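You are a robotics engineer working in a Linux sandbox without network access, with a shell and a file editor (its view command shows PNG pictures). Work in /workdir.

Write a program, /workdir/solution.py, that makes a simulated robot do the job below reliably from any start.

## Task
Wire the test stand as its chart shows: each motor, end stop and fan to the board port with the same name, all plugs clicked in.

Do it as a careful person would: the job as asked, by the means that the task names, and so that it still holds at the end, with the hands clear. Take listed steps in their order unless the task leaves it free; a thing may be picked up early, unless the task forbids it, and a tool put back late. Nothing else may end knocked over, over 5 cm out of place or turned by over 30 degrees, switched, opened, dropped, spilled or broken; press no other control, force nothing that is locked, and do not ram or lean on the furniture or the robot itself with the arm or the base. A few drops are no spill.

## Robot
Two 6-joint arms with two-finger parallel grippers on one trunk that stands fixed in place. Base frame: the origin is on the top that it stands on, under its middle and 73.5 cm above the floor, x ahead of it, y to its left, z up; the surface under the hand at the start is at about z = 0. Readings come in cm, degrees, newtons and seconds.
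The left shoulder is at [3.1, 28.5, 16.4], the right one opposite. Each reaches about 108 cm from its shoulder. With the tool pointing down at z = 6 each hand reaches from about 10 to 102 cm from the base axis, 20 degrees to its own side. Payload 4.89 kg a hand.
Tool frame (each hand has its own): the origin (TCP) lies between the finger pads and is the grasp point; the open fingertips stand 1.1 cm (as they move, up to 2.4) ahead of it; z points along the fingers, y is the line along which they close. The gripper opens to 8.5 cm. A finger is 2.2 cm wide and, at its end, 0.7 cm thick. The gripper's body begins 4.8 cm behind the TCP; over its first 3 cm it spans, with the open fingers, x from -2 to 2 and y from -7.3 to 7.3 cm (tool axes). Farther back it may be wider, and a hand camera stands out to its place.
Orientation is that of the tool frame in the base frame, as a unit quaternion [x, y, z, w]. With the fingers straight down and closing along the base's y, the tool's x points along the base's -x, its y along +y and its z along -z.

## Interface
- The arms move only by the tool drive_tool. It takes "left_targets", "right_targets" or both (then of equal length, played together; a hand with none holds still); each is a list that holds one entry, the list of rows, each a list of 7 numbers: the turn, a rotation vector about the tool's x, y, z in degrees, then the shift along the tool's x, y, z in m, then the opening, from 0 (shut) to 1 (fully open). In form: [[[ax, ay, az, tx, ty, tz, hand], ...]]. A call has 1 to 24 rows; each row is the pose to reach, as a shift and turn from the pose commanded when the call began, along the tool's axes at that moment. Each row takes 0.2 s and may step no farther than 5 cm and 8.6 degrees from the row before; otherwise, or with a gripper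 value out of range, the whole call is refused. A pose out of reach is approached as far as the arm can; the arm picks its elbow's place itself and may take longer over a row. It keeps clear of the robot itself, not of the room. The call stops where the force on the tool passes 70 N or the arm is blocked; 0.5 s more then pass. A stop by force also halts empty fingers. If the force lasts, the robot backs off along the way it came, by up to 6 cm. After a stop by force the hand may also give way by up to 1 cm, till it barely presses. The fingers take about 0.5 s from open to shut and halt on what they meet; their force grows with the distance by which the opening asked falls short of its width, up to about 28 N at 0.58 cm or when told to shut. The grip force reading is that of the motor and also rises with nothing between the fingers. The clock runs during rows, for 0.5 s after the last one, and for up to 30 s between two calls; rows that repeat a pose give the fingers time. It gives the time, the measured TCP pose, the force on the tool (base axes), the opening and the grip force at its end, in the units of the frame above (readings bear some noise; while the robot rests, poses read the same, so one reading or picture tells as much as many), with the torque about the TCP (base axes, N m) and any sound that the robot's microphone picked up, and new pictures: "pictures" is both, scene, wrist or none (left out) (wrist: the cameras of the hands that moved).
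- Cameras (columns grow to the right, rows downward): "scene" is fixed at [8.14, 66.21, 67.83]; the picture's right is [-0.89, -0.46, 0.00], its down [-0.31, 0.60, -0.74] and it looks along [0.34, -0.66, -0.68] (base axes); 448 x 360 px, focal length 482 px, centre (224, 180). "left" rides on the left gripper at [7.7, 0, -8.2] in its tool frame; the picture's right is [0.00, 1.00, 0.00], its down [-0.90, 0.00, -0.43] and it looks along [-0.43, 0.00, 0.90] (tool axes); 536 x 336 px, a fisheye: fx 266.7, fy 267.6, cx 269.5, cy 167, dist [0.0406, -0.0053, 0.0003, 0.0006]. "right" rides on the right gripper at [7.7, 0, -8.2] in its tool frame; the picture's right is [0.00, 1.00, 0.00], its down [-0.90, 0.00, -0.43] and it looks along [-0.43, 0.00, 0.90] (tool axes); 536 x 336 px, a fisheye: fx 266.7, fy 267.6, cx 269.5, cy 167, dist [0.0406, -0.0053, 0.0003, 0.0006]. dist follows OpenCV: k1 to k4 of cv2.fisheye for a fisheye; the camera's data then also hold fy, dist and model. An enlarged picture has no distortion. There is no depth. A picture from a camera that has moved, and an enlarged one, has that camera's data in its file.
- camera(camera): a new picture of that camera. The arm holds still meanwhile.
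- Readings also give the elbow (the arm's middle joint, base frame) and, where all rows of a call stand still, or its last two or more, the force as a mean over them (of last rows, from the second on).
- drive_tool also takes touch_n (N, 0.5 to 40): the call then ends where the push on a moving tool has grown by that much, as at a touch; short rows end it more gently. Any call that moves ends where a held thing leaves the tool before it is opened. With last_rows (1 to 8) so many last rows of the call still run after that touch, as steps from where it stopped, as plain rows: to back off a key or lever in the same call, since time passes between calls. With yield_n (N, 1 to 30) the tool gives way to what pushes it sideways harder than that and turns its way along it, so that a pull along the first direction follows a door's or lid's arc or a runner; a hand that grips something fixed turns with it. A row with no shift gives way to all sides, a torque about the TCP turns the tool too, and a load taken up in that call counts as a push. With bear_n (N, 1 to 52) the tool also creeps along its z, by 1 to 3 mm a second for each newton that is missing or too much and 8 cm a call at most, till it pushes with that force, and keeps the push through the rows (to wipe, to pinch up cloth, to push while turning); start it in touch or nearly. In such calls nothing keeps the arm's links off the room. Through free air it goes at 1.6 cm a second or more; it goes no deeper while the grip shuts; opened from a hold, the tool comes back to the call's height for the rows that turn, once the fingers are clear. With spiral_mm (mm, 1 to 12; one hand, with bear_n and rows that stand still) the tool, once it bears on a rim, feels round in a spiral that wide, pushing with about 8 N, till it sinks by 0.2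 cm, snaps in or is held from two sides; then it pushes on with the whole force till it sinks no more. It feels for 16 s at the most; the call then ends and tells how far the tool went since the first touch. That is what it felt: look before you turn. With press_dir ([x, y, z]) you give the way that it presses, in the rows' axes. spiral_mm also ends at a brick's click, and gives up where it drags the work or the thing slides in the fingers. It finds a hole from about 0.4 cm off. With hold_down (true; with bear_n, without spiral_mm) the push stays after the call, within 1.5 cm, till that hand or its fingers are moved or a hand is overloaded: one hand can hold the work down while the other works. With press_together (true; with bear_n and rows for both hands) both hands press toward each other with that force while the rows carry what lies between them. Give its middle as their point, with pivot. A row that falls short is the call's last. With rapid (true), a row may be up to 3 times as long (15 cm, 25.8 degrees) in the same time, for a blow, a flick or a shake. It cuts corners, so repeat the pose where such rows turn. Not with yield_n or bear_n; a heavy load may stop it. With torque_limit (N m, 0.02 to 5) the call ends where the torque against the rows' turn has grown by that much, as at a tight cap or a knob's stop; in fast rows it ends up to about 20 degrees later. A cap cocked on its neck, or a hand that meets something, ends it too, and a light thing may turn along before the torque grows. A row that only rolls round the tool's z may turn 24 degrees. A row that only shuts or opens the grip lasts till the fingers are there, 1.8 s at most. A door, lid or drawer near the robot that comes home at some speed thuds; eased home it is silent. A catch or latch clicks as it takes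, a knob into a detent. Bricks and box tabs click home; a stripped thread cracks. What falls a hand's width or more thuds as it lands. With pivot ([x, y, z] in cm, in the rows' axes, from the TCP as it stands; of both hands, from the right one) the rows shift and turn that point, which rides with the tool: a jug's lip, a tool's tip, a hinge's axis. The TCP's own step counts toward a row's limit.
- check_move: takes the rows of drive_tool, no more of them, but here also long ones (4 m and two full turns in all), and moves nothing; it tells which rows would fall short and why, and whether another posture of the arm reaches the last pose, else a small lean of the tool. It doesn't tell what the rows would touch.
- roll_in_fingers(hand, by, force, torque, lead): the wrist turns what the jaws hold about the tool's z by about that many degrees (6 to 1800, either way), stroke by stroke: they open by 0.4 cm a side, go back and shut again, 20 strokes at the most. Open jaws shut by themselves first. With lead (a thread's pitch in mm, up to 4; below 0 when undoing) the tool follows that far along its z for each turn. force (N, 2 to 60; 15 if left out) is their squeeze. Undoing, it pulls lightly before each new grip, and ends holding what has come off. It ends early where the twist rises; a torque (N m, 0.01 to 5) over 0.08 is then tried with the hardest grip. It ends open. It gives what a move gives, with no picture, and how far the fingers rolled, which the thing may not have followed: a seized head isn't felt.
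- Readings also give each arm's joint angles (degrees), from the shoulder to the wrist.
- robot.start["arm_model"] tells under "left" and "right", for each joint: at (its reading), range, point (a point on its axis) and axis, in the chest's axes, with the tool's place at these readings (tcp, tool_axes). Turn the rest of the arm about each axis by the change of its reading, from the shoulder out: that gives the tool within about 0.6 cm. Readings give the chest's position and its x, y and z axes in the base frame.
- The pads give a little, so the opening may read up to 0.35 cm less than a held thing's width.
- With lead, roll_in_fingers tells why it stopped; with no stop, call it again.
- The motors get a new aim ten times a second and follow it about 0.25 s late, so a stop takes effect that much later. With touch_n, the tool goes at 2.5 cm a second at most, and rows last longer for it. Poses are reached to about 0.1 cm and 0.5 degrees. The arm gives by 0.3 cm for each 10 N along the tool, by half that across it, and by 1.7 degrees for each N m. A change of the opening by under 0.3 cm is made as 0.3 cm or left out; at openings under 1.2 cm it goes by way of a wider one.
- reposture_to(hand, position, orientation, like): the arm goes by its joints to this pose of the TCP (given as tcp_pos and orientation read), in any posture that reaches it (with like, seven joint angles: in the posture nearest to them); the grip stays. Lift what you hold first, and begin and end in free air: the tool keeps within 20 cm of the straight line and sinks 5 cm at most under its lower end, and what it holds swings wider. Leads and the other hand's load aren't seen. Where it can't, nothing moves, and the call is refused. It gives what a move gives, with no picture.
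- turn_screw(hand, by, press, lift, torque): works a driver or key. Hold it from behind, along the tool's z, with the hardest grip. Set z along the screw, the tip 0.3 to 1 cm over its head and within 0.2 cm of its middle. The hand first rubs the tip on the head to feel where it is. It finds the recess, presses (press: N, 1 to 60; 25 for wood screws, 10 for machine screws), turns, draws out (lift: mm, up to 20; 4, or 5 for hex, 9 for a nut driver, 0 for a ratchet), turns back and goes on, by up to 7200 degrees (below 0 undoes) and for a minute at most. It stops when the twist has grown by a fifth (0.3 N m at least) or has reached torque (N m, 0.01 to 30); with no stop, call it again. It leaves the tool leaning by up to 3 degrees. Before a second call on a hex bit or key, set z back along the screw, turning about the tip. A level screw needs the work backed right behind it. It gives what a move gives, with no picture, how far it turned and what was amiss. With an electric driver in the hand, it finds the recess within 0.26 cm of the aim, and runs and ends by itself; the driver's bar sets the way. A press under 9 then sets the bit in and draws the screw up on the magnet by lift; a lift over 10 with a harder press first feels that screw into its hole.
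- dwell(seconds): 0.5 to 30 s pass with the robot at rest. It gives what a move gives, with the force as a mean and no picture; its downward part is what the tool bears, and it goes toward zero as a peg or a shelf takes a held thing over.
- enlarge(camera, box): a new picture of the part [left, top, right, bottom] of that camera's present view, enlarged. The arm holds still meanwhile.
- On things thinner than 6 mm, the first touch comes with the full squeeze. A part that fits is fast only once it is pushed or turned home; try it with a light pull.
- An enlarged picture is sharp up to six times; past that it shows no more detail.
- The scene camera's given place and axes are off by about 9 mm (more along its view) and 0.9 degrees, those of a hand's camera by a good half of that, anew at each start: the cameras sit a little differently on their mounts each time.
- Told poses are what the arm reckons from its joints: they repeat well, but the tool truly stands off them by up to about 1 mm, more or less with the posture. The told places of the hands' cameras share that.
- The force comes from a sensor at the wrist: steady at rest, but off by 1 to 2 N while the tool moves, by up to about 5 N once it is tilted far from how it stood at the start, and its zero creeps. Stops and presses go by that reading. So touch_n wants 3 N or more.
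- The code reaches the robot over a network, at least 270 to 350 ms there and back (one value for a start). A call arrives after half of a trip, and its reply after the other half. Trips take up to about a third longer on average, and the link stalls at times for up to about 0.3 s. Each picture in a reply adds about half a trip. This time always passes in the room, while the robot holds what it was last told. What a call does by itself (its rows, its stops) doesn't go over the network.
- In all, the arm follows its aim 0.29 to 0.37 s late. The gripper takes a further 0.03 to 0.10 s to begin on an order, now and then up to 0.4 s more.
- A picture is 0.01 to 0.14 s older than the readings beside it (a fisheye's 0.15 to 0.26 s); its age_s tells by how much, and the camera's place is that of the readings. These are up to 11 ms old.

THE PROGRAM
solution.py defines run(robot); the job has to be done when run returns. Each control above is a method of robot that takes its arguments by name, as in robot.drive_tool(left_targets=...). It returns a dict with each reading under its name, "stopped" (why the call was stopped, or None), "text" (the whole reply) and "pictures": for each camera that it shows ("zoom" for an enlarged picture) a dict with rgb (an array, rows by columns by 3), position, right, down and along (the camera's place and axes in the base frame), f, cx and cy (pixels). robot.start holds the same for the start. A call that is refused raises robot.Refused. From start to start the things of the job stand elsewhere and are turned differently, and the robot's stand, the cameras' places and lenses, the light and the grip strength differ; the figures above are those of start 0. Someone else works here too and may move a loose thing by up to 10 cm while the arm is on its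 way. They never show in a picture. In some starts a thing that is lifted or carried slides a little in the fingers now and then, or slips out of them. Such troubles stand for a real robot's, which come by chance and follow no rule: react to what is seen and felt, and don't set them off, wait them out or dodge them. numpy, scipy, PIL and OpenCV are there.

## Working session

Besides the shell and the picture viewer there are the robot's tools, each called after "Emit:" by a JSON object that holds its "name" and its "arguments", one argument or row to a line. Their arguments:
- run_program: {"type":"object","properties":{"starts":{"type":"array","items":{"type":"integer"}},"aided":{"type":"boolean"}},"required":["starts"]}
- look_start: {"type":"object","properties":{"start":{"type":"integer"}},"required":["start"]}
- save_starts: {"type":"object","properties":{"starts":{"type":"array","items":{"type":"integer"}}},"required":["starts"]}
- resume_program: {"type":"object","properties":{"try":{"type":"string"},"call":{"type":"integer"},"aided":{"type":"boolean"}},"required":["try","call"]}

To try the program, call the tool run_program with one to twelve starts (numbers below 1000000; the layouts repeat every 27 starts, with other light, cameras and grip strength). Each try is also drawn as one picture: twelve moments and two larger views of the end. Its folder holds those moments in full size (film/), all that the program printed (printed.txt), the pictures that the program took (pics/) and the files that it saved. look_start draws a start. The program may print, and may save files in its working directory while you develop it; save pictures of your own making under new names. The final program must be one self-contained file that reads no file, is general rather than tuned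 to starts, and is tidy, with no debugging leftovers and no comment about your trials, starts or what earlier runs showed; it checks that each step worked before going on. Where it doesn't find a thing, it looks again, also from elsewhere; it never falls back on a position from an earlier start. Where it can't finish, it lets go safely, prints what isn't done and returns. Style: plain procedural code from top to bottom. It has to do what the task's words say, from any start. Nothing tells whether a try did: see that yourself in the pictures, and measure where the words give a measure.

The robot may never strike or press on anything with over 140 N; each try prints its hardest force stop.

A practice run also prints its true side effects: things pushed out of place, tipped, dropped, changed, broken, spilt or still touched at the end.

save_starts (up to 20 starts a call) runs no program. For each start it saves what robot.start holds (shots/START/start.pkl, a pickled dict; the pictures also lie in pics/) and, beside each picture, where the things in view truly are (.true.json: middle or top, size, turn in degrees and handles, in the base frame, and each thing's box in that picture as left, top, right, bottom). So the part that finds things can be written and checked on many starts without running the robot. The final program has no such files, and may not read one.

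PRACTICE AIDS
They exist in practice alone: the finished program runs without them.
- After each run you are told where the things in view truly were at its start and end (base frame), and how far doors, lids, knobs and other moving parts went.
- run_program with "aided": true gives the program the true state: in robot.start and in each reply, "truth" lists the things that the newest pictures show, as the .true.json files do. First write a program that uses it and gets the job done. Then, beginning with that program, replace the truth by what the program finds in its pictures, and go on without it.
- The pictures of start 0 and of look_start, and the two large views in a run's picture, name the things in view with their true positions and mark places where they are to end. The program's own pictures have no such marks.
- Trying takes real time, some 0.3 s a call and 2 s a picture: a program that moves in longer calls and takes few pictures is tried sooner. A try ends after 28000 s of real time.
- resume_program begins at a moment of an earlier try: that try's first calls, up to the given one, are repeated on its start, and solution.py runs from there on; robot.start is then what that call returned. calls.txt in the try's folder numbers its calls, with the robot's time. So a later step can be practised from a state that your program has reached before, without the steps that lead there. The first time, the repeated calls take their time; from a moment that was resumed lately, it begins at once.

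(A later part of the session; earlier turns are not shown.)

```bash
cd /workdir; cat dev/p1.py
```

```text
"""Wires the test stand: every lead from its bracket to the board port of the same name.

Lengths are in cm. The stand's frame has x into its face, y to the left and its origin on
the top, under the middle of the face. A plug's frame has its origin in the middle of the
body and x towards the nose.
"""
import itertools

import cv2
import numpy as np
from scipy import ndimage
from scipy.spatial import ConvexHull, cKDTree
from scipy.spatial.transform import Rotation

SIDE = {"left": 1, "right": -1}

# The chart, and the ports from left to right.
CHART = {"HEAD FAN": "red", "X STOP": "yellow", "X": "black", "Y": "black",
         "Z": "black", "E": "black", "Y STOP": "yellow", "PART FAN": "red"}
BOARD_Y = [11.2, 8.0, 4.8, 1.6, -1.6, -4.8, -8.0, -11.2]
BRACKET_Y = [30.4, 25.8, 21.2, 16.4, -16.4, -21.2, -25.8, -30.4]
PORTS = list(zip(BOARD_Y + BRACKET_Y, 2 * list(CHART.values())))
MATE = dict(zip(BOARD_Y + BRACKET_Y, BRACKET_Y + BOARD_Y))
PORT_Z = 3.0
RIM_WIDTH = {"red": 0.83, "yellow": 1.07, "black": 1.31}
RIM_HEIGHT = 0.71
LABEL_WIDTH, LABEL_HEIGHT, LABEL_Z = 2.72, 1.63, 5.1

# The leads.
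COLOURS = ("black", "red", "yellow")
BODY = np.array([1.0, 0.7, 0.6])
NOSE_WIDTH = {"red": 0.68, "yellow": 0.92, "black": 1.16}
NOSE_HEIGHT = 0.56
NOSE_END = 1.8
COLLAR_END = -1.4
CORD_RADIUS = 0.18
CORD_LENGTH = 32.0
BOW_DEPTH = 14.5

# The order of the jobs on one side, by their board ports, and where each one's lead is best laid out.
BERTHS = {1.6: (-9, 7), 8.0: (-9, 22), 4.8: (-9, 31), 11.2: (-22, 14)}

# The hands.
FULL_OPENING = 8.5
FINGERTIP = 2.35
FINGER_WIDTH, FINGER_THICKNESS = 2.2, 0.7
CAMERA_PLACE = np.array([7.7, 0.0, -8.2])
CAMERA_AXIS = np.array([-0.429, 0.0, 0.903])
LEAN = 14.0
STAND_OFF = 1.3
CARRYING_HEIGHT, HANGING_HEIGHTS = 4.6, (46, 36)
PARKING_ANGLE = 160
STIFFNESS = 28.0
UP = np.array([0.0, 0.0, 1.0])


# ---------------------------------------------------------------- geometry

def turn(axis, degrees):
    return Rotation.from_euler(axis, degrees, degrees=True).as_matrix()


def spin(vector):
    return Rotation.from_rotvec(vector).as_matrix()


def unit(v):
    return v / (np.linalg.norm(v, axis=-1, keepdims=True) + 1e-12)


def ramp(v, low, high):
    return np.clip((v - low) / (high - low), 0.0, 1.0)


def wrap(degrees):
    return (degrees + 180.0) % 360.0 - 180.0


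def heading(axes):
    return float(np.degrees(np.arctan2(axes[1, 0], axes[0, 0])))


def tool_axes(yaw=0.0, lean=0.0, roll=0.0):
    """Fingers down, then rolled, leant back from the heading and turned to it."""
    return turn("z", yaw) @ turn("x", roll) @ turn("y", 180.0 - lean)


def grid_search(score, centre, spans, steps):
    """The best point of a grid round the centre, and its score."""
    ticks = [c + step * np.arange(-round(span / step), round(span / step) + 1) for c, span, step in zip(centre, spans, steps)]
    points = np.stack(np.meshgrid(*ticks), -1).reshape(-1, len(centre))
    scores = np.concatenate([score(part) for part in np.array_split(points, len(points) // 4000 + 1)])
    return points[scores.argmax()], scores.max()


def robust_fit(residuals, start, spread, noise, centre=None):
    """One linearised fit that discounts outliers, with a normal prior of the given spread."""
    centre = start if centre is None else centre
    first = residuals(start)
    slopes = np.array([(residuals(start + 1e-3 * s * e) - first) / 1e-3
                       for s, e in zip(spread, np.eye(len(start)))]).T
    step = np.zeros(len(start))
    for width in (20, 10, 5, 3, 2, 2, 2, 2):
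        weight = 1 / (noise ** 2 + ((first + slopes @ step) / width) ** 2)
        normal = slopes.T @ (slopes * weight[:, None]) + np.eye(len(start))
        step = -np.linalg.solve(normal, slopes.T @ (weight * first) + (start - centre) / spread)
    return start + step * spread


# ---------------------------------------------------------------- cameras

def camera(picture):
    """A picture with its camera, in the base frame as the robot tells it."""
    u, _, v = np.linalg.svd(np.array([picture["right"], picture["down"], picture["along"]]).T)
    return {"rgb": picture["rgb"], "place": np.array(picture["position"], float), "axes": u @ v,
            "focal": np.array([picture["f"], picture.get("fy", picture["f"])]),
            "centre": np.array([picture["cx"], picture["cy"]]) - 0.5,
            "dist": picture.get("dist") if picture.get("model") == "fisheye" else None}


def remount(cam, error):
    """The camera shifted and turned along its own axes."""
    return dict(cam, place=cam["place"] + cam["axes"] @ error[:3], axes=cam["axes"] @ spin(error[3:]))


def seen_from(cam, origin, axes):
    """The camera in another frame."""
    return dict(cam, place=(cam["place"] - origin) @ axes, axes=axes.T @ cam["axes"])


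def project(cam, points):
    q = (points - cam["place"]) @ cam["axes"]
    if cam["dist"] is None:
        flat = q[..., :2] / np.maximum(q[..., 2:], 1e-3)
    else:
        angle = np.arctan2(np.linalg.norm(q[..., :2], axis=-1, keepdims=True), q[..., 2:])
        flat = unit(q[..., :2]) * angle * np.polyval([*cam["dist"][::-1], 1.0], angle ** 2)
    return cam["centre"] + cam["focal"] * flat


def in_picture(cam, pixels, margin=1):
    size = np.array(cam["rgb"].shape[1::-1])
    return ((pixels >= margin) & (pixels <= size - 1 - margin)).all(-1)


def sample(image, pixels):
    """Values of an image at an array of (column, row)."""
    count = pixels.size // 2
    rows = np.resize(pixels.astype(np.float32), (count // 1000 + 1, 1000, 2))
    values = cv2.remap(image, rows, None, cv2.INTER_LINEAR, borderMode=cv2.BORDER_REPLICATE)
    return values.reshape(-1, *image.shape[2:])[:count].reshape(pixels.shape[:-1] + image.shape[2:])


def brightness(cam):
    grey = cv2.cvtColor(cam["rgb"].astype(np.float32), cv2.COLOR_RGB2GRAY)
    return cv2.GaussianBlur(grey, (0, 0), 0.7)


def find_edges(cam, image, points, along, outward, reach, least, ridge=0.0):
    """Looks across a model's edges for a fall in the image, or for a light line of half width `ridge`.

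    Gives the pixels found, the directions searched and which of them are sound.
    """
    pixels = project(cam, points)
    tangent = unit(project(cam, points + 0.01 * along) - pixels)
    normal = tangent[:, ::-1] * [-1, 1]
    normal *= np.sign(((project(cam, points + 0.01 * outward) - pixels) * normal).sum(1, keepdims=True))
    gap = int(round(2 * ridge)) if ridge else 2
    offsets = np.arange(-int(2 * reach) - gap, int(2 * reach) + gap + 1) / 2
    line = pixels[:, None] + offsets[:, None] * normal[:, None]
    profile = np.mean([sample(image, line + k * tangent[:, None]) for k in range(-2, 3)], 0)
    inner, outer = profile[:, :-2 * gap], profile[:, 2 * gap:]
    score = profile[:, gap:-gap] - np.maximum(inner, outer) if ridge else inner - outer
    offsets = offsets[gap:-gap]
    best = (score * np.exp(-0.5 * (offsets / reach) ** 2)).argmax(1).clip(1, len(offsets) - 2)
    before, peak, after = (score[np.arange(len(best)), best + k] for k in (-1, 0, 1))
    shift = offsets[best] + (0.25 * (after - before) / np.maximum(2 * peak - before - after, 1e-6)).clip(-1, 1)
    sound = (peak > least) & (abs(shift) < reach - 0.5) & in_picture(cam, line).all(1)
    return pixels + shift[:, None] * normal, normal, sound


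# ---------------------------------------------------------------- the stand

def face_outlines(rectangles, count):
    """Points on the sides of rectangles (y, z, width, height) in the face, with their directions."""
    points, along, outward = [], [], []
    for (y, z, width, height), sign, t in itertools.product(rectangles, (1, -1), np.linspace(-0.75, 0.75, count)):
        points += [[0, y + sign * width / 2, z + t * height / 2], [0, y + t * width / 2, z + sign * height / 2]]
        along += [[0, 0, 1], [0, 1, 0]]
        outward += [[0, sign, 0], [0, 0, sign]]
    return np.array(points, float), np.array(along, float), np.array(outward, float)


def label_outlines(ys, count=7):
    return face_outlines([(y, LABEL_Z, LABEL_WIDTH, LABEL_HEIGHT) for y in ys], count)


def locate_stand(cams):
    """Rough (x, y, z, yaw) of the stand from its orange brackets and green board, or None."""
    brackets = np.array([[0, y + d, 3.0] for y in BRACKET_Y for d in (-1.5, 1.5)]
                        + [[x, y + d, 6.3] for y in BRACKET_Y[2:6] for d in (-1.5, 0, 1.5) for x in (0.5, 1.7)])
    beside = np.array([[0.5, y, z] for y in (-33.6, -13.2, 13.2, 33.6) for z in (3.0, 6.3)]
                      + [[x, y, z] for y in BRACKET_Y[2:6] for x, z in ((-0.6, 0.3), (3.0, 7.0))])
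    board = np.array([[x, y, 6.5] for x in (1.0, 4.5) for y in np.arange(-11, 12, 2)])
    marks = []
    for cam in cams:
        r, g, b = cv2.GaussianBlur(cam["rgb"].astype(np.float32) + 4, (0, 0), 1).transpose(2, 0, 1)
        marks.append((ramp(r / g, 1.6, 2.4) * ramp(g / b, 1.1, 1.5), ramp(g / r, 1.05, 1.4)))

    def score(poses):
        total = 0
        for points, mark, weight in ((brackets, 0, 1.0), (beside, 0, -0.8), (board, 1, 0.4)):
            world = poses[:, None, :3] + points @ turn("z", poses[:, 3:]).transpose(0, 2, 1)
            total += weight * np.mean([sample(m[mark], project(cam, world)) for cam, m in zip(cams, marks)], (0, 2))
        return total

    stand, _ = grid_search(score, [45, 0, 0, 0], [14, 24, 0, 12], [0.5, 0.8, 1, 2])
    stand, quality = grid_search(score, stand, [1.5, 1.5, 0, 3], [0.15, 0.15, 1, 0.5])
    return stand if quality > 0.5 else None


def label_offset(cam, image):
    """By how much the labels in a picture stand off their expected places."""
    points, _, outward = label_outlines(BOARD_Y + BRACKET_Y, 2)
    shown = in_picture(cam, project(cam, points), 20)
    points, outward = points[shown], outward[shown]
    ways = np.array([unit(points.mean(0) - cam["place"]), [0, 1, 0], UP])

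    def score(steps):
        inner, outer = (sample(image, project(cam, (steps @ ways)[:, None] + points + d * outward)) for d in (-0.14, 0.14))
        return np.clip(inner - outer, -0.3, 0.3).mean(1)

    return grid_search(score, [0, 0, 0], [2.4, 3.0, 3.0], [0.4, 0.15, 0.15])[0] @ ways


def calibrate(cams, stand):
    """Fits the stand's pose and the camera's mounting error to the labels in several pictures.

    Gives both, with the share of the labels' edges that agree.
    """
    points, along, outward = label_outlines(BOARD_Y + BRACKET_Y)
    images = [np.log(brightness(cam) + 10) for cam in cams]
    spread = np.array([2, 2, 0.03, 3] + 3 * [0.5] + 3 * [0.01] + len(cams) * (3 * [0.004] + 3 * [0.0001]))
    x = centre = np.r_[stand, np.zeros(len(spread) - 4)]

    def views(x):
        return [seen_from(remount(cam, x[4:10] + x[10 + 6 * i:16 + 6 * i]), x[:3], turn("z", x[3]))
                for i, cam in enumerate(cams)]

    def residuals(x):
        return np.concatenate([((project(cam, points[sound]) - pixels[sound]) * normal[sound]).sum(1)
                               for cam, (pixels, normal, sound) in zip(views(x), found)])

    for reach in (6, 5, 3, 3):
        found = [find_edges(cam, image, points + (label_offset(cam, image) if reach == 6 else 0), along, outward, reach, 0.08)
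                 for cam, image in zip(views(x), images)]
        x = robust_fit(residuals, x, spread, 0.5, centre)
    shown = sum(in_picture(cam, project(cam, points), 5).sum() for cam in views(x))
    return x[:4], x[4:10], (abs(residuals(x)) < 1).sum() / max(shown, 1)
```

```bash
cd /workdir; cat dev/p2.py dev/p2b.py
```

```text
# ---------------------------------------------------------------- the top and what lies on it

def colour_maps(rgb, bare):
    """How black, red, yellow, white and unlike the top each pixel is; `bare` marks where the top may show."""
    logs = np.log(cv2.GaussianBlur(rgb.astype(np.float32), (0, 0), 0.7) + 6)
    tones = np.dstack([logs[..., :2].mean(2), logs[..., 0] - logs[..., 1], logs[..., 1] - logs[..., 2]])
    top = np.median(tones[bare | ~bare.any()], 0)
    for size, darker in ((8, 0.9), (3.5, 0.45), (1.6, 0.3)):
        off = tones - top
        weight = (bare & (off[..., 0] > -darker) & (abs(off[..., 1:]) < 0.2).all(2)).astype(np.float32)
        small = cv2.resize(np.dstack([off * weight[..., None], weight]), None, fx=0.125, fy=0.125, interpolation=cv2.INTER_AREA)
        small = cv2.GaussianBlur(small, (0, 0), size)
        top = top + cv2.resize(small[..., :3] / (small[..., 3:] + 0.02), tones.shape[1::-1])
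    light, red, yellow = (tones - top).transpose(2, 0, 1)
    maps = {"red": ramp(red, 0.15, 0.75),
            "yellow": ramp(yellow, 0.15, 0.7) * ramp(red, 0.45, 0.2),
            "black": ramp(light + 0.5 * np.minimum(red + yellow, 0), -0.45, -1.1) * ramp(light, -0.15, -0.4)
            * ramp(red, 0.35, 0.1) * ramp(yellow, 0.3, 0.1),
            "white": ramp(yellow + red, -0.08, -0.35) * ramp(light, -0.55, -0.2)}
    maps["thing"] = np.max(list(maps.values()), 0)
    return maps


def overhead(cams, low, high, pixel, hidden=lambda ground: False):
    """Pictures from one place, joined into a view straight down on the top between two corners."""
    place = cams[0]["place"]
    xs, ys = (np.arange(a, b, pixel) for a, b in zip(low, high))
    ground = np.stack(np.meshgrid(xs, ys, [0.0], indexing="ij"), -1)[:, :, 0]
    maps, unseen = {}, np.ones(ground.shape[:2], bool)
    for cam in cams:
        pixels = project(cam, ground)
        shown = in_picture(cam, pixels, 3) & np.logical_not(hidden(ground))
        shown[:4] = False
        rgb = sample(cv2.GaussianBlur(cam["rgb"].astype(np.float32), (0, 0), 0.5), pixels)
        for name, values in colour_maps(rgb, shown & (ground[..., 0] < -1)).items():
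            maps[name] = np.where(shown & unseen, values, maps.get(name, 0))
        unseen &= ~shown
    maps = {name: cv2.GaussianBlur(values.astype(np.float32), (0, 0), 0.07 / pixel)
            for name, values in dict(maps, unseen=unseen).items()}
    return {"maps": maps, "ground": ground, "pixel": pixel, "place": place, "dist": None,
            "axes": np.array([[0, 1, 0], [1, 0, 0], [0, 0, -1.0]]),
            "focal": place[2] / pixel, "centre": (place[1::-1] - [ys[0], xs[0]]) / pixel}


def shows(view, name, points):
    return sample(view["maps"][name], project(view, points))


def lattice(xs, ys, zs):
    """Points indexed by height first."""
    return np.array([[[x, y, z] for x in xs for y in ys] for z in zs], float)


def placed(poses, points):
    """Points of a plug that lies flat at each (x, y, yaw)."""
    poses = np.atleast_2d(poses)
    origins = np.c_[poses[:, :2], np.full(len(poses), BODY[2])]
    turned = np.einsum("nij,...j->n...i", turn("z", poses[:, 2:]), points)
    return turned + origins.reshape(-1, *[1] * (points.ndim - 1), 3)


def plug_score(view, colour, poses):
    """How well a plug fits at each (x, y, yaw); about 1 at best."""
    half, length, tall = NOSE_WIDTH[colour] / 2, np.linspace(-0.8, 0.8, 5), (-0.45, 0.45)
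    terms = ((colour, 0.40, lattice(length, (-0.55, 0, 0.55), tall)),
             (colour, 0.10, lattice((-0.88, 0.88), (-0.45, 0, 0.45), tall)),
             (colour, -0.30, lattice(length, (-0.87, 0.87), tall)),
             (colour, -0.08, lattice((-1.2,), (-0.6, 0.6), tall)),
             (colour, -0.10, lattice((1.15,), (-0.2, 0, 0.2), (0.3, 0.55))),
             ("black", 0.10, lattice((-1.22,), (-0.25, 0, 0.25), (0.2,))),
             ("white", 0.30, lattice((1.2, 1.42, 1.65), (-0.18, 0, 0.18), (0.25,))),
             ("white", 0.10, lattice((1.2, 1.42, 1.65), (0.12 - half, half - 0.12), (0.25,))),
             ("white", -0.10, lattice((1.25, 1.6), (-half - 0.17, half + 0.17), (-0.2, 0.25))),
             ("white", -0.10, lattice((0.8, 2.0), (-0.2, 0, 0.2), (-0.2, 0.4))))
    return sum(weight * shows(view, name, placed(poses, points)).min(1).mean(1) for name, weight, points in terms)


def fit_plug(view, colour, pose, reach):
    def score(poses):
        return plug_score(view, colour, poses)

    pose, _ = grid_search(score, pose, [reach, reach, 20], [0.1, 0.1, 5])
    pose, quality = grid_search(score, pose, [0.09, 0.09, 6], [0.03, 0.03, 1.5])
    return np.array([*pose[:2], wrap(pose[2])]), quality


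def find_plugs(view, colour):
    """Poses of the loose plugs of a colour."""
    every = max(int(0.25 / view["pixel"]), 1)
    spots = view["ground"][::every, ::every] + BODY[2] * UP
    body, around, nose = (sample(cv2.GaussianBlur(view["maps"][name], (0, 0), size / view["pixel"]), project(view, spots))
                          for name, size in ((colour, 0.4), (colour, 1.5), ("white", 0.2)))
    spots = spots[(body > 0.5) & (around < 0.65) & (ndimage.maximum_filter(nose, 17) > 0.2) & (spots[..., 0] < -0.9)]
    poses = np.array([[*spot[:2], yaw] for spot in spots for yaw in range(-180, 180, 15)]).reshape(-1, 3)
    scores = plug_score(view, colour, poses) if len(poses) else np.zeros(0)
    plugs = []
    while len(poses) and scores.max() > 0.35:
        pose, quality = fit_plug(view, colour, poses[scores.argmax()], 0.3)
        if quality > 0.45 and all(np.linalg.norm(pose[:2] - other[:2]) > 1.25 for other in plugs):
            plugs.append(pose)
        scores[np.linalg.norm(poses[:, :2] - poses[scores.argmax(), :2], axis=1) < 0.9] = 0
    return plugs


def cord_start(view, pose, height=BODY[2]):
    """Where a plug's cord appears to begin on the top, and the plug's heading there."""
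    ends = placed(pose, np.array([[COLLAR_END, 0, height - BODY[2]], [0, 0, height - BODY[2]]]))[0] - view["place"]
    start, middle = view["place"] + ends * (CORD_RADIUS - view["place"][2]) / ends[:, 2:]
    return np.array([*start[:2], np.arctan2(*(middle - start)[1::-1])])


def trace_cord(view, colour, start, ends):
    """Follows a cord for its length. Gives (cost, path) to each of the ends, and last to anywhere."""
    step, bends = 0.5, np.radians([0, -5, 5, -11, 11, -19, 19, -32, 32])
    maps = view["maps"]
    credit = np.max([0.8 * ramp(maps[colour], 0.05, 0.4) + 0.2 * maps[colour], 0.55 * maps["unseen"], 0.6 * maps["thing"]], 0)
    paths = np.array([[[*start[:2], CORD_RADIUS]]] * len(bends))
    angles, costs = start[2] + np.pi + bends, bends ** 2
    best = [(np.inf, None)] * (len(ends) + 1)
    for count in range(1, int((CORD_LENGTH + 4) / step)):
        parent = np.repeat(np.arange(len(paths)), len(bends))
        angles = (angles[:, None] + bends).ravel()
        points = paths[parent, -1] + step * np.c_[np.cos(angles), np.sin(angles), 0 * angles]
        gain = sample(credit, project(view, points)) * (points[:, 0] < 0.5)
        costs = (costs[:, None] + 2.5 * bends ** 2).ravel() + 1 - gain
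        order = np.argsort(costs)
        coarse = np.where(gain > 0.62, 1.0, 2.5)[:, None]
        cells = (np.round(np.c_[points[:, :2] / 0.2, angles / 0.12] / coarse) * coarse)[order] @ [1e8, 1e4, 1]
        keep = order[np.sort(np.unique(cells, return_index=True)[1])[:900]]
        paths, angles, costs = np.concatenate([paths[parent[keep]], points[keep, None]], 1), angles[keep], costs[keep]
        misfit = 0.4 * (count * step - CORD_LENGTH) ** 2
        for k, end in enumerate(ends):
            total = costs + misfit + 6 * ((paths[:, -1, :2] - end[:2]) ** 2).sum(1) + 12 * (1 - np.cos(angles - end[2]))
            if total.min() < best[k][0]:
                best[k] = (total.min(), paths[total.argmin()])
        if count == int(CORD_LENGTH / step):
            best[-1] = (costs[0], paths[0])
    return best


def bow(port):
    """The curve in which a lead lies between a port and its mate."""
    angles = np.linspace(0, np.pi, 65)
    ys = (port + MATE[port]) / 2 + (port - MATE[port]) / 2 * np.cos(angles)
    return np.c_[-1.5 - (BOW_DEPTH - 1.5) * np.sin(angles), ys, np.full(len(ys), CORD_RADIUS)]


def cord_end(path):
    """The pose of a plug that would sit at the start of a cord's path."""
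    way = unit(path[0, :2] - path[3, :2])
    return np.array([*(path[0, :2] - COLLAR_END * way), np.degrees(np.arctan2(way[1], way[0]))])


def is_loose(lead):
    return all(end["port"] is None for end in lead["ends"])


def find_leads(view, plugged):
    """The leads in view, each with its colour, the path of its cord, and its two ends in the path's order.

    An end has the port that it is in, or the pose of its loose plug, and whether that was seen or only guessed.
    """
    leads = []
    for colour in COLOURS:
        ports = [y for y, kind in PORTS if kind == colour and y in plugged]
        loose = [pose for pose in find_plugs(view, colour)
                 if all(pose[0] < -3 or abs(pose[1] - cord_start(view, (-1, y, 0), PORT_Z)[1]) > 1.0 for y in ports)]
        ends = [{"port": y, "pose": None, "seen": True} for y in ports] + [{"port": None, "pose": pose, "seen": True} for pose in loose]
        starts = [cord_start(view, (-BODY[0], y, 0), PORT_Z) for y in ports] + [cord_start(view, pose) for pose in loose]
        traces = [trace_cord(view, colour, start, starts) for start in starts]
        free, pairs = set(range(len(ends))), []
        for i, j in itertools.permutations(free, 2):
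            first, second = (MATE.get(ends[k]["port"]) for k in (i, j))
            if first in plugged and first == ends[j]["port"]:
                pairs.append((traces[i][j][0] - 1e6, i, j))
            elif first not in plugged and second not in plugged and None in (first, second):
                pairs.append((traces[i][j][0], i, j))
        for cost, i, j in sorted(pairs):
            if cost < 30 and {i, j} <= free:
                free -= {i, j}
                path = traces[i][j][1] if traces[i][j][0] < 40 else bow(ends[i]["port"])
                leads.append({"colour": colour, "path": path, "ends": (ends[i], ends[j])})
        for i in sorted(free, key=lambda i: (ends[i]["port"] is None, traces[i][-1][0])):
            cost, path = traces[i][-1]
            shared = [(cKDTree(lead["path"]).query(path)[0] < 0.5).mean() for lead in leads if lead["colour"] == colour]
            if ends[i]["port"] is None and (cost > 35 or sum(shared) > 0.5 or abs(path[:, 1].mean()) > 38):
                continue
            leads.append({"colour": colour, "path": path, "ends": (ends[i], {"port": None, "pose": cord_end(path[::-1]), "seen": False})})
    return [lead for lead in leads if not is_loose(lead) or (shows(view, lead["colour"], lead["path"]) > 0.2).mean() > 0.35]


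# ---------------------------------------------------------------- the plug in the hand

def edge_maps(cam):
    """How strongly each pixel is a level edge, an upright edge, and the far edge of something white."""
    logs = np.log(cv2.GaussianBlur(cam["rgb"].astype(np.float32), (0, 0), 1.2) + 12)
    down = cv2.GaussianBlur(cv2.Sobel(logs, cv2.CV_32F, 0, 1) / 8, (0, 1), 4)
    right = cv2.GaussianBlur(cv2.Sobel(logs, cv2.CV_32F, 1, 0) / 8, (1, 0), 0, sigmaY=3)
    return [s / (s + 0.03) for s in (np.linalg.norm(down, axis=2), np.linalg.norm(right, axis=2), np.maximum(-down[..., 2], 0))]


def held_score(cam, maps, colour, poses):
    """How well the edges of a plug, seen from behind and above, fit at each (x, y, z, pitch)."""
    level, upright, white = maps
    half, pitches = NOSE_WIDTH[colour] / 2, turn("y", poses[:, 3:]).transpose(0, 2, 1)

    def pixels(xs, ys, zs):
        return project(cam, poses[:, None, :3] + lattice(xs, ys, zs).reshape(-1, 3) @ pitches)

    front, tip = pixels([0.965], (-0.55, -0.25, 0, 0.25, 0.55), [0.6]), pixels([NOSE_END], (0.12 - half, 0, half - 0.12), [0.28])
    body = ((level, 1.0, pixels([-0.935], (-0.56, -0.5, 0.5, 0.56), [-0.6])),
            (level, 0.8, pixels([-0.99], (-0.5, -0.25, 0, 0.25, 0.5), [0.6])),
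            (level, 1.2, front),
            (level, 0.5, pixels([COLLAR_END], (-0.27, 0.27), [-0.4])),
            (level, 0.5, pixels([-1.0], (-0.2, 0, 0.2), [0.49])),
            (upright, 0.6, pixels([-1.25], (-0.4, 0.4), (-0.15, 0, 0.15))),
            (upright, 0.8, pixels((-0.7, -0.3, 0.1, 0.5), (-0.7, 0.7), [0.55])))
    nose = ((white, 1.0, tip), (upright, 0.6, pixels((1.55, 1.7), (-half, half), [0.28])))
    body, nose = (sum(weight * sample(image, points).mean(1) for image, weight, points in terms) for terms in (body, nose))
    shown = ramp(tip[..., 1].mean(1) - front[..., 1].mean(1), 2, 6)
    return (body + shown * nose + (1 - shown) * 0.17 * body) / 7


def fit_held(cam, colour, centre):
    """The (x, y, z, pitch) of the plug between the fingers, and how well it fits.

    The picture tells little along the line of sight, so the plug's x is kept near the one given.
    """
    maps = edge_maps(cam)
    ways = np.array([[0, 0, 1, 0], [0, 1, 0, 0], [0, 0, 0, 1], [*unit(centre - cam["place"]), 0]])

    def score(steps):
        offsets = steps @ ways
        return held_score(cam, maps, colour, offsets + [*centre, 0]) - 0.015 * np.log1p((offsets / [0.1, 0.4, 0.5, 20]) ** 2).sum(1)

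    step, _ = grid_search(score, [0, 0, 6, 0], [1.1, 0.36, 30, 0], [0.035, 0.03, 2, 1])
    step, _ = grid_search(score, step, [0.06, 0.03, 4, 0.6], [0.02, 0.015, 1, 0.075])
    pose = step @ ways + [*centre, 0]
    return pose, held_score(cam, maps, colour, pose[None])[0]


def fit_port(cam, colour, port):
    """The middle of a port's light rim, and how well it shows."""
    blue = np.log(cv2.GaussianBlur(cam["rgb"][..., 2].astype(np.float32), (0, 0), 1.0) + 12)
    points, _, outward = face_outlines([(port, PORT_Z, RIM_WIDTH[colour], RIM_HEIGHT)], 7)

    def score(steps):
        rim, inner, outer = (sample(blue, project(cam, steps[:, None] + points + d * outward)) for d in (0, -0.08, 0.08))
        return np.tanh(np.maximum(rim - np.maximum(inner, outer), 0) / 0.4).mean(1)

    step, _ = grid_search(score, [0, 0, 0], [0, 0.5, 0.5], [1, 0.02, 0.02])
    step, quality = grid_search(score, step, [0, 0.02, 0.02], [1, 0.005, 0.005])
    return step + [0, port, PORT_Z], quality
```

```bash
cd /workdir; cat dev/p3.py; cat dev/build.sh; cat dev/dbg.py
```

```text
# ---------------------------------------------------------------- the hands

def new_hand(robot, name):
    hand = {"robot": robot, "name": name, "side": SIDE[name], "half": -SIDE[name], "reading": robot.start,
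            "origin": np.zeros(3), "axes": np.eye(3), "mount": np.zeros(6), "opening": FULL_OPENING,
            "measured": False, "sounds": ""}
    hand["aim"] = tool_pose(hand)
    hand["camera"] = seen_from(camera(robot.start["pictures"][name]), *hand["aim"])
    return hand


def read(hand, name):
    return hand["reading"][f"{hand['name']}_{name}"]


def tool_pose(hand):
    """Place and axes of the tool in the stand's frame."""
    axes = Rotation.from_quat(read(hand, "orientation")).as_matrix()
    return (read(hand, "tcp_pos") - hand["origin"]) @ hand["axes"], hand["axes"].T @ axes


def force(hand):
    return read(hand, "ft_force") @ hand["axes"]


def heard(hand, sound):
    """Whether a sound has come since it was last asked for."""
    sounds, hand["sounds"] = hand["sounds"], hand["sounds"].replace(sound, "")
    return sound in sounds


def in_base_frame(hand, points):
    return hand["origin"][:2] + points[..., :2] @ hand["axes"][:2, :2].T


def set_frame(hand, stand):
    hand["origin"], hand["axes"] = stand[:3], turn("z", stand[3])
    hand["aim"] = tool_pose(hand)


def move(hand, *stops, opening=None, pace=4.5, **options):
    """Drives the tool through (place, axes) stops, `pace` cm to a row. False if it was stopped or fell short."""
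    hand["opening"] = hand["opening"] if opening is None else opening
    poses = [hand["aim"]]
    for place, axes in stops:
        start, start_axes = poses[-1]
        swing = Rotation.from_matrix(start_axes.T @ axes).as_rotvec()
        count = int(max(np.linalg.norm(place - start) / pace, np.degrees(np.linalg.norm(swing)) / min(8, 3 * pace))) + 1
        poses += [(start + t * (place - start), start_axes @ spin(t * swing)) for t in np.arange(1, count + 1) / count]
    poses = poses[1:] + poses[-1:]
    while poses:
        start, start_axes = hand["aim"]
        swings = Rotation.from_matrix([start_axes.T @ axes for _, axes in poses[:24]]).as_rotvec(degrees=True)
        count = int(np.argmax(np.r_[np.linalg.norm(swings, axis=1) > 90, True]))
        rows = [[*swing, *((place - start) @ start_axes / 100), hand["opening"] / FULL_OPENING]
                for swing, (place, _) in zip(swings[:count], poses)]
        hand["reading"] = hand["robot"].drive_tool(**{hand["name"] + "_targets": [np.array(rows).tolist()]}, **options)
        hand["sounds"] += hand["reading"].get("heard", "")
        hand["aim"], poses = poses[count - 1], poses[count:]
        short = np.linalg.norm(tool_pose(hand)[0] - hand["aim"][0]) - np.linalg.norm(force(hand)) / 15
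        if hand["reading"]["stopped"] or short > (3.0 if poses else 0.6):
            hand["aim"] = tool_pose(hand)
            return False
    return True


def shift(hand, step, **options):
    place, axes = hand["aim"]
    return move(hand, (place + step, axes), **options)


def trim(hand, place, axes):
    """Takes out what is left between a pose in free air and the one measured."""
    for _ in range(3):
        now, now_axes = hand["aim"] = tool_pose(hand)
        if np.linalg.norm(now - place) < 0.035 and abs(now_axes - axes).max() < 0.008:
            break
        move(hand, (place, axes), pace=1.0)
    hand["aim"] = place, axes


def viewpoint(point, distance, axes):
    """The tool's pose from which its camera looks at a point."""
    return point - axes @ (CAMERA_PLACE + distance * CAMERA_AXIS), axes


def enlarged(hand, column, row, size):
    box = [int(v) for v in (column - size / 2, row - size / 2, column + size / 2, row + size / 2)]
    return camera(hand["robot"].enlarge(camera=hand["name"], box=box)["pictures"]["zoom"])


def look(hand, column, row, size):
    """An enlarged picture, with the calibrated camera in the stand's frame."""
    return seen_from(remount(enlarged(hand, column, row, size), hand["mount"]), hand["origin"], hand["axes"])


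def look_at(hand, point, size):
    place, axes = tool_pose(hand)
    column, row = project(hand["camera"], (point - place) @ axes)
    height, width = hand["camera"]["rgb"].shape[:2]
    return look(hand, np.clip(column, size / 2, width - size / 2), np.clip(row, size / 2, height - size / 2), size)


def rise(hand, height):
    place, axes = hand["aim"]
    return np.array([*place[:2], max(place[2], height)]), axes


def turning(hand, pose):
    """Stops on the way to a pose, so that the wrist doesn't turn through its far side."""
    start, end = (wrap(heading(axes) + 180) for _, axes in (hand["aim"], pose))
    halfway = (rise(hand, 14)[0] + pose[0]) / 2, tool_axes((start + end) / 2)
    return [halfway, pose] if abs(end - start) > 150 else [pose]


def travel(hand, pose, opening):
    """Goes up and over to a pose in free air. If the arm is held up, it draws towards the middle and tries again."""
    for _ in range(4):
        if move(hand, rise(hand, 14), *turning(hand, pose), opening=opening):
            return True
        x, y, _ = hand["aim"][0]
        if np.linalg.norm(hand["aim"][0] - pose[0]) < 4:
            break
        shift(hand, np.array([np.clip(-9 - x, -2, 2), np.clip(-y, -5, 5), 0]), touch_n=6)
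    return False


def swung(hand, degrees):
    """A high pose with the arm swung outwards about its base."""
    side = hand["side"]
    base = np.array([*hand["robot"].start["arm_model"][hand["name"]]["point"][0][:2], 45.0])
    place = base + turn("z", side * degrees) @ [36, -13 * side, 0]
    return (place - hand["origin"]) @ hand["axes"], hand["axes"].T @ tool_axes(side * degrees)


def is_parked(hand):
    return np.linalg.norm(tool_pose(hand)[0] - swung(hand, PARKING_ANGLE)[0]) < 10


def park(hand):
    """Swings an arm out of the other one's way. Gives whether it is there."""
    if not is_parked(hand) and travel(hand, swung(hand, 0), FULL_OPENING):
        move(hand, *[swung(hand, degrees) for degrees in range(20, PARKING_ANGLE + 1, 20)])
    return is_parked(hand)


def unpark(hand):
    if is_parked(hand):
        move(hand, *[swung(hand, degrees) for degrees in range(PARKING_ANGLE - 20, -1, -20)])


def in_reach(hand, *stops):
    start, start_axes = hand["aim"]
    rows = [[*Rotation.from_matrix(start_axes.T @ axes).as_rotvec(degrees=True), *((place - start) @ start_axes / 100), 0.3]
            for place, axes in stops]
    return "every row is in reach" in hand["robot"].check_move(**{hand["name"] + "_targets": [np.array(rows).tolist()]})["text"]


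# ---------------------------------------------------------------- getting to know the stand

def find_stand(hand):
    """Rough pose of the stand in the base frame, or None."""
    for x, lean in ((35, -5), (31, 5), (40, -5)):
        cams = []
        for y in (14, -14):
            move(hand, rise(hand, 38), (np.array([x, y * hand["side"], 38.0]), tool_axes(0, lean)))
            cams.append(camera(hand["robot"].camera(camera=hand["name"])["pictures"][hand["name"]]))
        stand = locate_stand(cams)
        if stand is not None:
            return stand
    return None


def measure_stand(hand, stand):
    """Looks at the labels from several sides to learn where the stand and the hand's camera truly are.

    Gives the best pose of the stand that is known.
    """
    side = -hand["side"]
    set_frame(hand, stand)
    for further in (0, 3, -2):
        cams = []
        for y, yaw, lean, roll in ((14, 0, 30, 0), (8, -40, 22, 0), (16, 0, 2, -24), (23, 40, 22, 0), (14, 10, 12, 20)):
            move(hand, viewpoint(np.array([0, y * side, 4.0]), 24 + further, tool_axes(yaw * side, lean, roll * side)))
            cams.append(enlarged(hand, 269, 130, 200))
        for further_off in (0, 0.8, -0.8):
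            found, mount, agreeing = calibrate(cams, stand + [further_off, 0, 0, 0])
            if agreeing > 0.8:
                hand["mount"], hand["measured"] = mount, True
                set_frame(hand, found)
                return found
    return stand
#!/bin/bash
cd /workdir/dev
if [ "$1" = final ]; then cat p1.py p2.py p2b.py p3.py p4.py > ../solution.py; else cat p1.py p2.py p2b.py p3.py p4.py dbg.py $1 > ../solution.py; fi
python3 -m py_compile ../solution.py && wc -l ../solution.py


# ================= DEBUG
import pickle, time, traceback
np.set_printoptions(suppress=True, precision=2, linewidth=200)
COUNT = [0]
LOG = open('log.txt', 'w')
import builtins
def print(*a, **k): builtins.print(*a, file=LOG, flush=True, **k)
def keep(cam, name, **more):
    COUNT[0] += 1
    pickle.dump(dict(more, cam=cam), open(f'{COUNT[0]:03d}_{name}.pkl', 'wb'))
    cv2.imwrite(f'{COUNT[0]:03d}_{name}.jpg', cam['rgb'][:, :, ::-1])
def picture_of(cams, view):
    im = np.zeros(view['ground'].shape, np.uint8)
    for cam in cams[::-1]:
        px = project(cam, view['ground']); m = in_picture(cam, px)
        im[m] = sample(cam['rgb'], px)[m]
    return im[:, :, ::-1].copy()
def draw_plug(im, view, p, c=(0, 255, 0)):
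    cv2.polylines(im, [project(view, placed(p, np.array([[-1, -.7, .6], [1, -.7, .6], [1.9, 0, .3], [1, .7, .6], [-1, .7, .6]]))[0]).round().astype(np.int32)], True, c)
_overhead = overhead
def overhead(cams, low, high, pixel, *hidden):
    view = _overhead(cams, low, high, pixel, *hidden); view['dbg'] = (cams, low, high, pixel)
    return view
LAST = {}
def I(v): return str(np.round(v).astype(int)).replace('[ ', '[').replace('  ', ' ').replace('  ', ' ')
def px(p): return tuple(project(LAST['view'], np.array([*p[:2], 0.2])).round().astype(int).tolist())
def redraw(): cv2.imwrite(LAST['name'], LAST['im'])
_survey = survey
def survey(hand, plugged, *a, **k):
    view, leads = _survey(hand, plugged, *a, **k)
    COUNT[0] += 1
    im = picture_of(view['dbg'][0], view)
    for l in leads:
        for p in project(view, l['path'])[::2]: cv2.circle(im, tuple(p.round().astype(int)), 1, (255, 255, 0), -1)
        for e in l['ends']:
            if e['port'] is None: draw_plug(im, view, e['pose'], (0, 255, 0) if e['seen'] else (255, 0, 255))
    LAST.update(view=view, im=im, name=f'{COUNT[0]:03d}_survey.jpg'); redraw()
    pickle.dump({'args': view['dbg'], 'plugged': set(plugged), 'origin': hand['origin'], 'axes': hand['axes'], 'name': hand['name']}, open(f'{COUNT[0]:03d}_survey.pkl', 'wb'))
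    print(f'#{COUNT[0]} t={hand["reading"]["clock"]:.0f}', ' | '.join(f"{l['colour'][0]} " + ' '.join(I(e['pose']) + '?' * (not e['seen']) if e['port'] is None else str(e['port']) for e in l['ends']) for l in leads if l['path'][:, 1].mean() * hand['half'] > -6 and any(e['port'] is None for e in l['ends'])))
    return view, leads
_look_closely = look_closely
def look_closely(hand, colour, *pose):
    r = _look_closely(hand, colour, *pose)
    if r is not None:
        COUNT[0] += 1
        im = picture_of(r[0]['dbg'][0], r[0]); [draw_plug(im, r[0], p) for p in r[1:]]
        cv2.imwrite(f'{COUNT[0]:03d}_close.jpg', im)
        pickle.dump({'args': r[0]['dbg'], 'colour': colour, 'pose': pose}, open(f'{COUNT[0]:03d}_close.pkl', 'wb'))
    else: print('   gone')
    return r
_calibrate = calibrate
def calibrate(cams, stand):
    r = _calibrate(cams, stand); print('calibrate', stand, r[0], r[1][:3], np.degrees(r[1][3:]), round(r[2], 2)); return r
_move = move
PUSH = []
def move(hand, *a, **k):
    r = _move(hand, *a, **k)
    if not r: print('   stop:', str(hand['reading']['stopped'])[:90], tool_pose(hand)[0], force(hand), read(hand, 'gripper_width'))
    if not r and not hand['reading']['stopped']: print('   why', hand['reading']['text'].split('\n')[0][:140].replace('[', '(').replace(']', ')'))
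    if hand['reading'].get('heard') and not PUSH: print('   heard', hand['reading']['heard'])
    if PUSH: PUSH.append(f"{nose_depth(hand, PUSH[0]):.2f}:{-force(hand)[0]:.0f}" + ('!' + hand['reading']['heard'] if hand['reading'].get('heard') else ''))
    return r
_push_on = push_on
def push_on(hand, grip, *a):
    PUSH.append(grip); r = _push_on(hand, grip, *a); print('   push', r, *PUSH[1:], force(hand)); PUSH.clear(); return r
_pinch = pinch
def pinch(hand, *a):
    w = _pinch(hand, *a); print('   pinch', w, f'z{tool_pose(hand)[0][2]:.2f}'); return w
_fit_held = fit_held
def fit_held(cam, colour, centre):
    r = _fit_held(cam, colour, centre)
    keep(cam, 'hand', colour=colour, centre=centre, fit=r)
    print(f'   held {COUNT[0]}', ','.join(f'{v:.2f}' for v in r[0][:3] - centre), f'p{r[0][3]:.0f} q{r[1]:.2f}'); return r
_fit_port = fit_port
def fit_port(cam, colour, port):
    r = _fit_port(cam, colour, port); print('   port', ','.join(f'{v:.2f}' for v in r[0][1:] - [port, 3]), f'q{r[1]:.2f}'); return r
_press_home = press_home
def press_home(hand, port):
    r = _press_home(hand, port); print('   PRESS', port, r); return r
_plug_afresh = plug_afresh
def plug_afresh(hand, view, colour, port, route):
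    print('  AFRESH', colour, port, I(np.array(route[1:3]).ravel())); r = _plug_afresh(hand, view, colour, port, route); print('   afresh', r); return r
_first_in_reach = first_in_reach
def first_in_reach(hand, x, y, routes):
    r = _first_in_reach(hand, x, y, routes)
    if len(routes[0]) > 3 and len(r) < 3: print('   NOHANG')
    if r is routes[-1]: print('   LASTROUTE')
    return r
_roll_over = roll_over
def roll_over(hand, grip, pose):
    r = _roll_over(hand, grip, pose); print('   ROLL', r); return r
_plug_in = plug_in
def plug_in(hand, view, end, port, route, *a):
    pts = [px(end['pose'])] + [px(p) for p in route] + [px((-2, port))]
    cv2.polylines(LAST['im'], [np.array(pts)], False, (255, 255, 255), 1); redraw()
    if len(route) > 3: print('  PEEL', I(np.array(route[1])), I(np.array(route[2])))
    print('  PLUG', end['colour'], I(end['pose']), port); r = _plug_in(hand, view, end, port, route, *a)
    if not r: print('   FAILED')
    return r
_drag = drag
def drag(hand, plan, *a):
    start, end = plan['poses']
    cv2.arrowedLine(LAST['im'], px(start[0]), px(end[0]), (255, 0, 0), 2, tipLength=0.1); redraw()
    print('  DRAG', I([*start[0][:2], wrap(heading(start[1]) + 180)]), I([*end[0][:2], wrap(heading(end[1]) + 180)])); r = _drag(hand, plan, *a)
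    if not r: print('   FAILED')
    return r
_carry = carry
def carry(hand, plan):
    k = np.linalg.norm(plan['poses'] - plan['goal'], axis=1).argmin()
    cv2.polylines(LAST['im'], [np.array([px(p) for p in plan['points'][k]])], False, (255, 0, 0), 2)
    cv2.arrowedLine(LAST['im'], px(plan['poses'][0]), px(plan['goal']), (255, 0, 0), 1, tipLength=0.1); redraw()
    print('  CARRY', plan['lead']['colour'][0], I(plan['poses'][0]), I(plan['goal'])); r = _carry(hand, plan)
    if not r: print('   FAILED')
    return r
_plan_drag = plan_drag
def plan_drag(hand, view, end, *a):
    r = _plan_drag(hand, view, end, *a); print('   plan', end['colour'][0], I(end['pose']), None if r is None else f"c{r['cost']:.0f}k{r['k']}"); return r
_next_plug = next_plug
def next_plug(hand, ends, job, *a):
    r = _next_plug(hand, ends, job, *a); print('   job', job, f"{r[2]:.1f}:{I(r[0]['pose'])}>{r[1]}"); return r
_run = run
def run(robot):
    try: _run(robot)
    except Exception: print(traceback.format_exc()); raise
```

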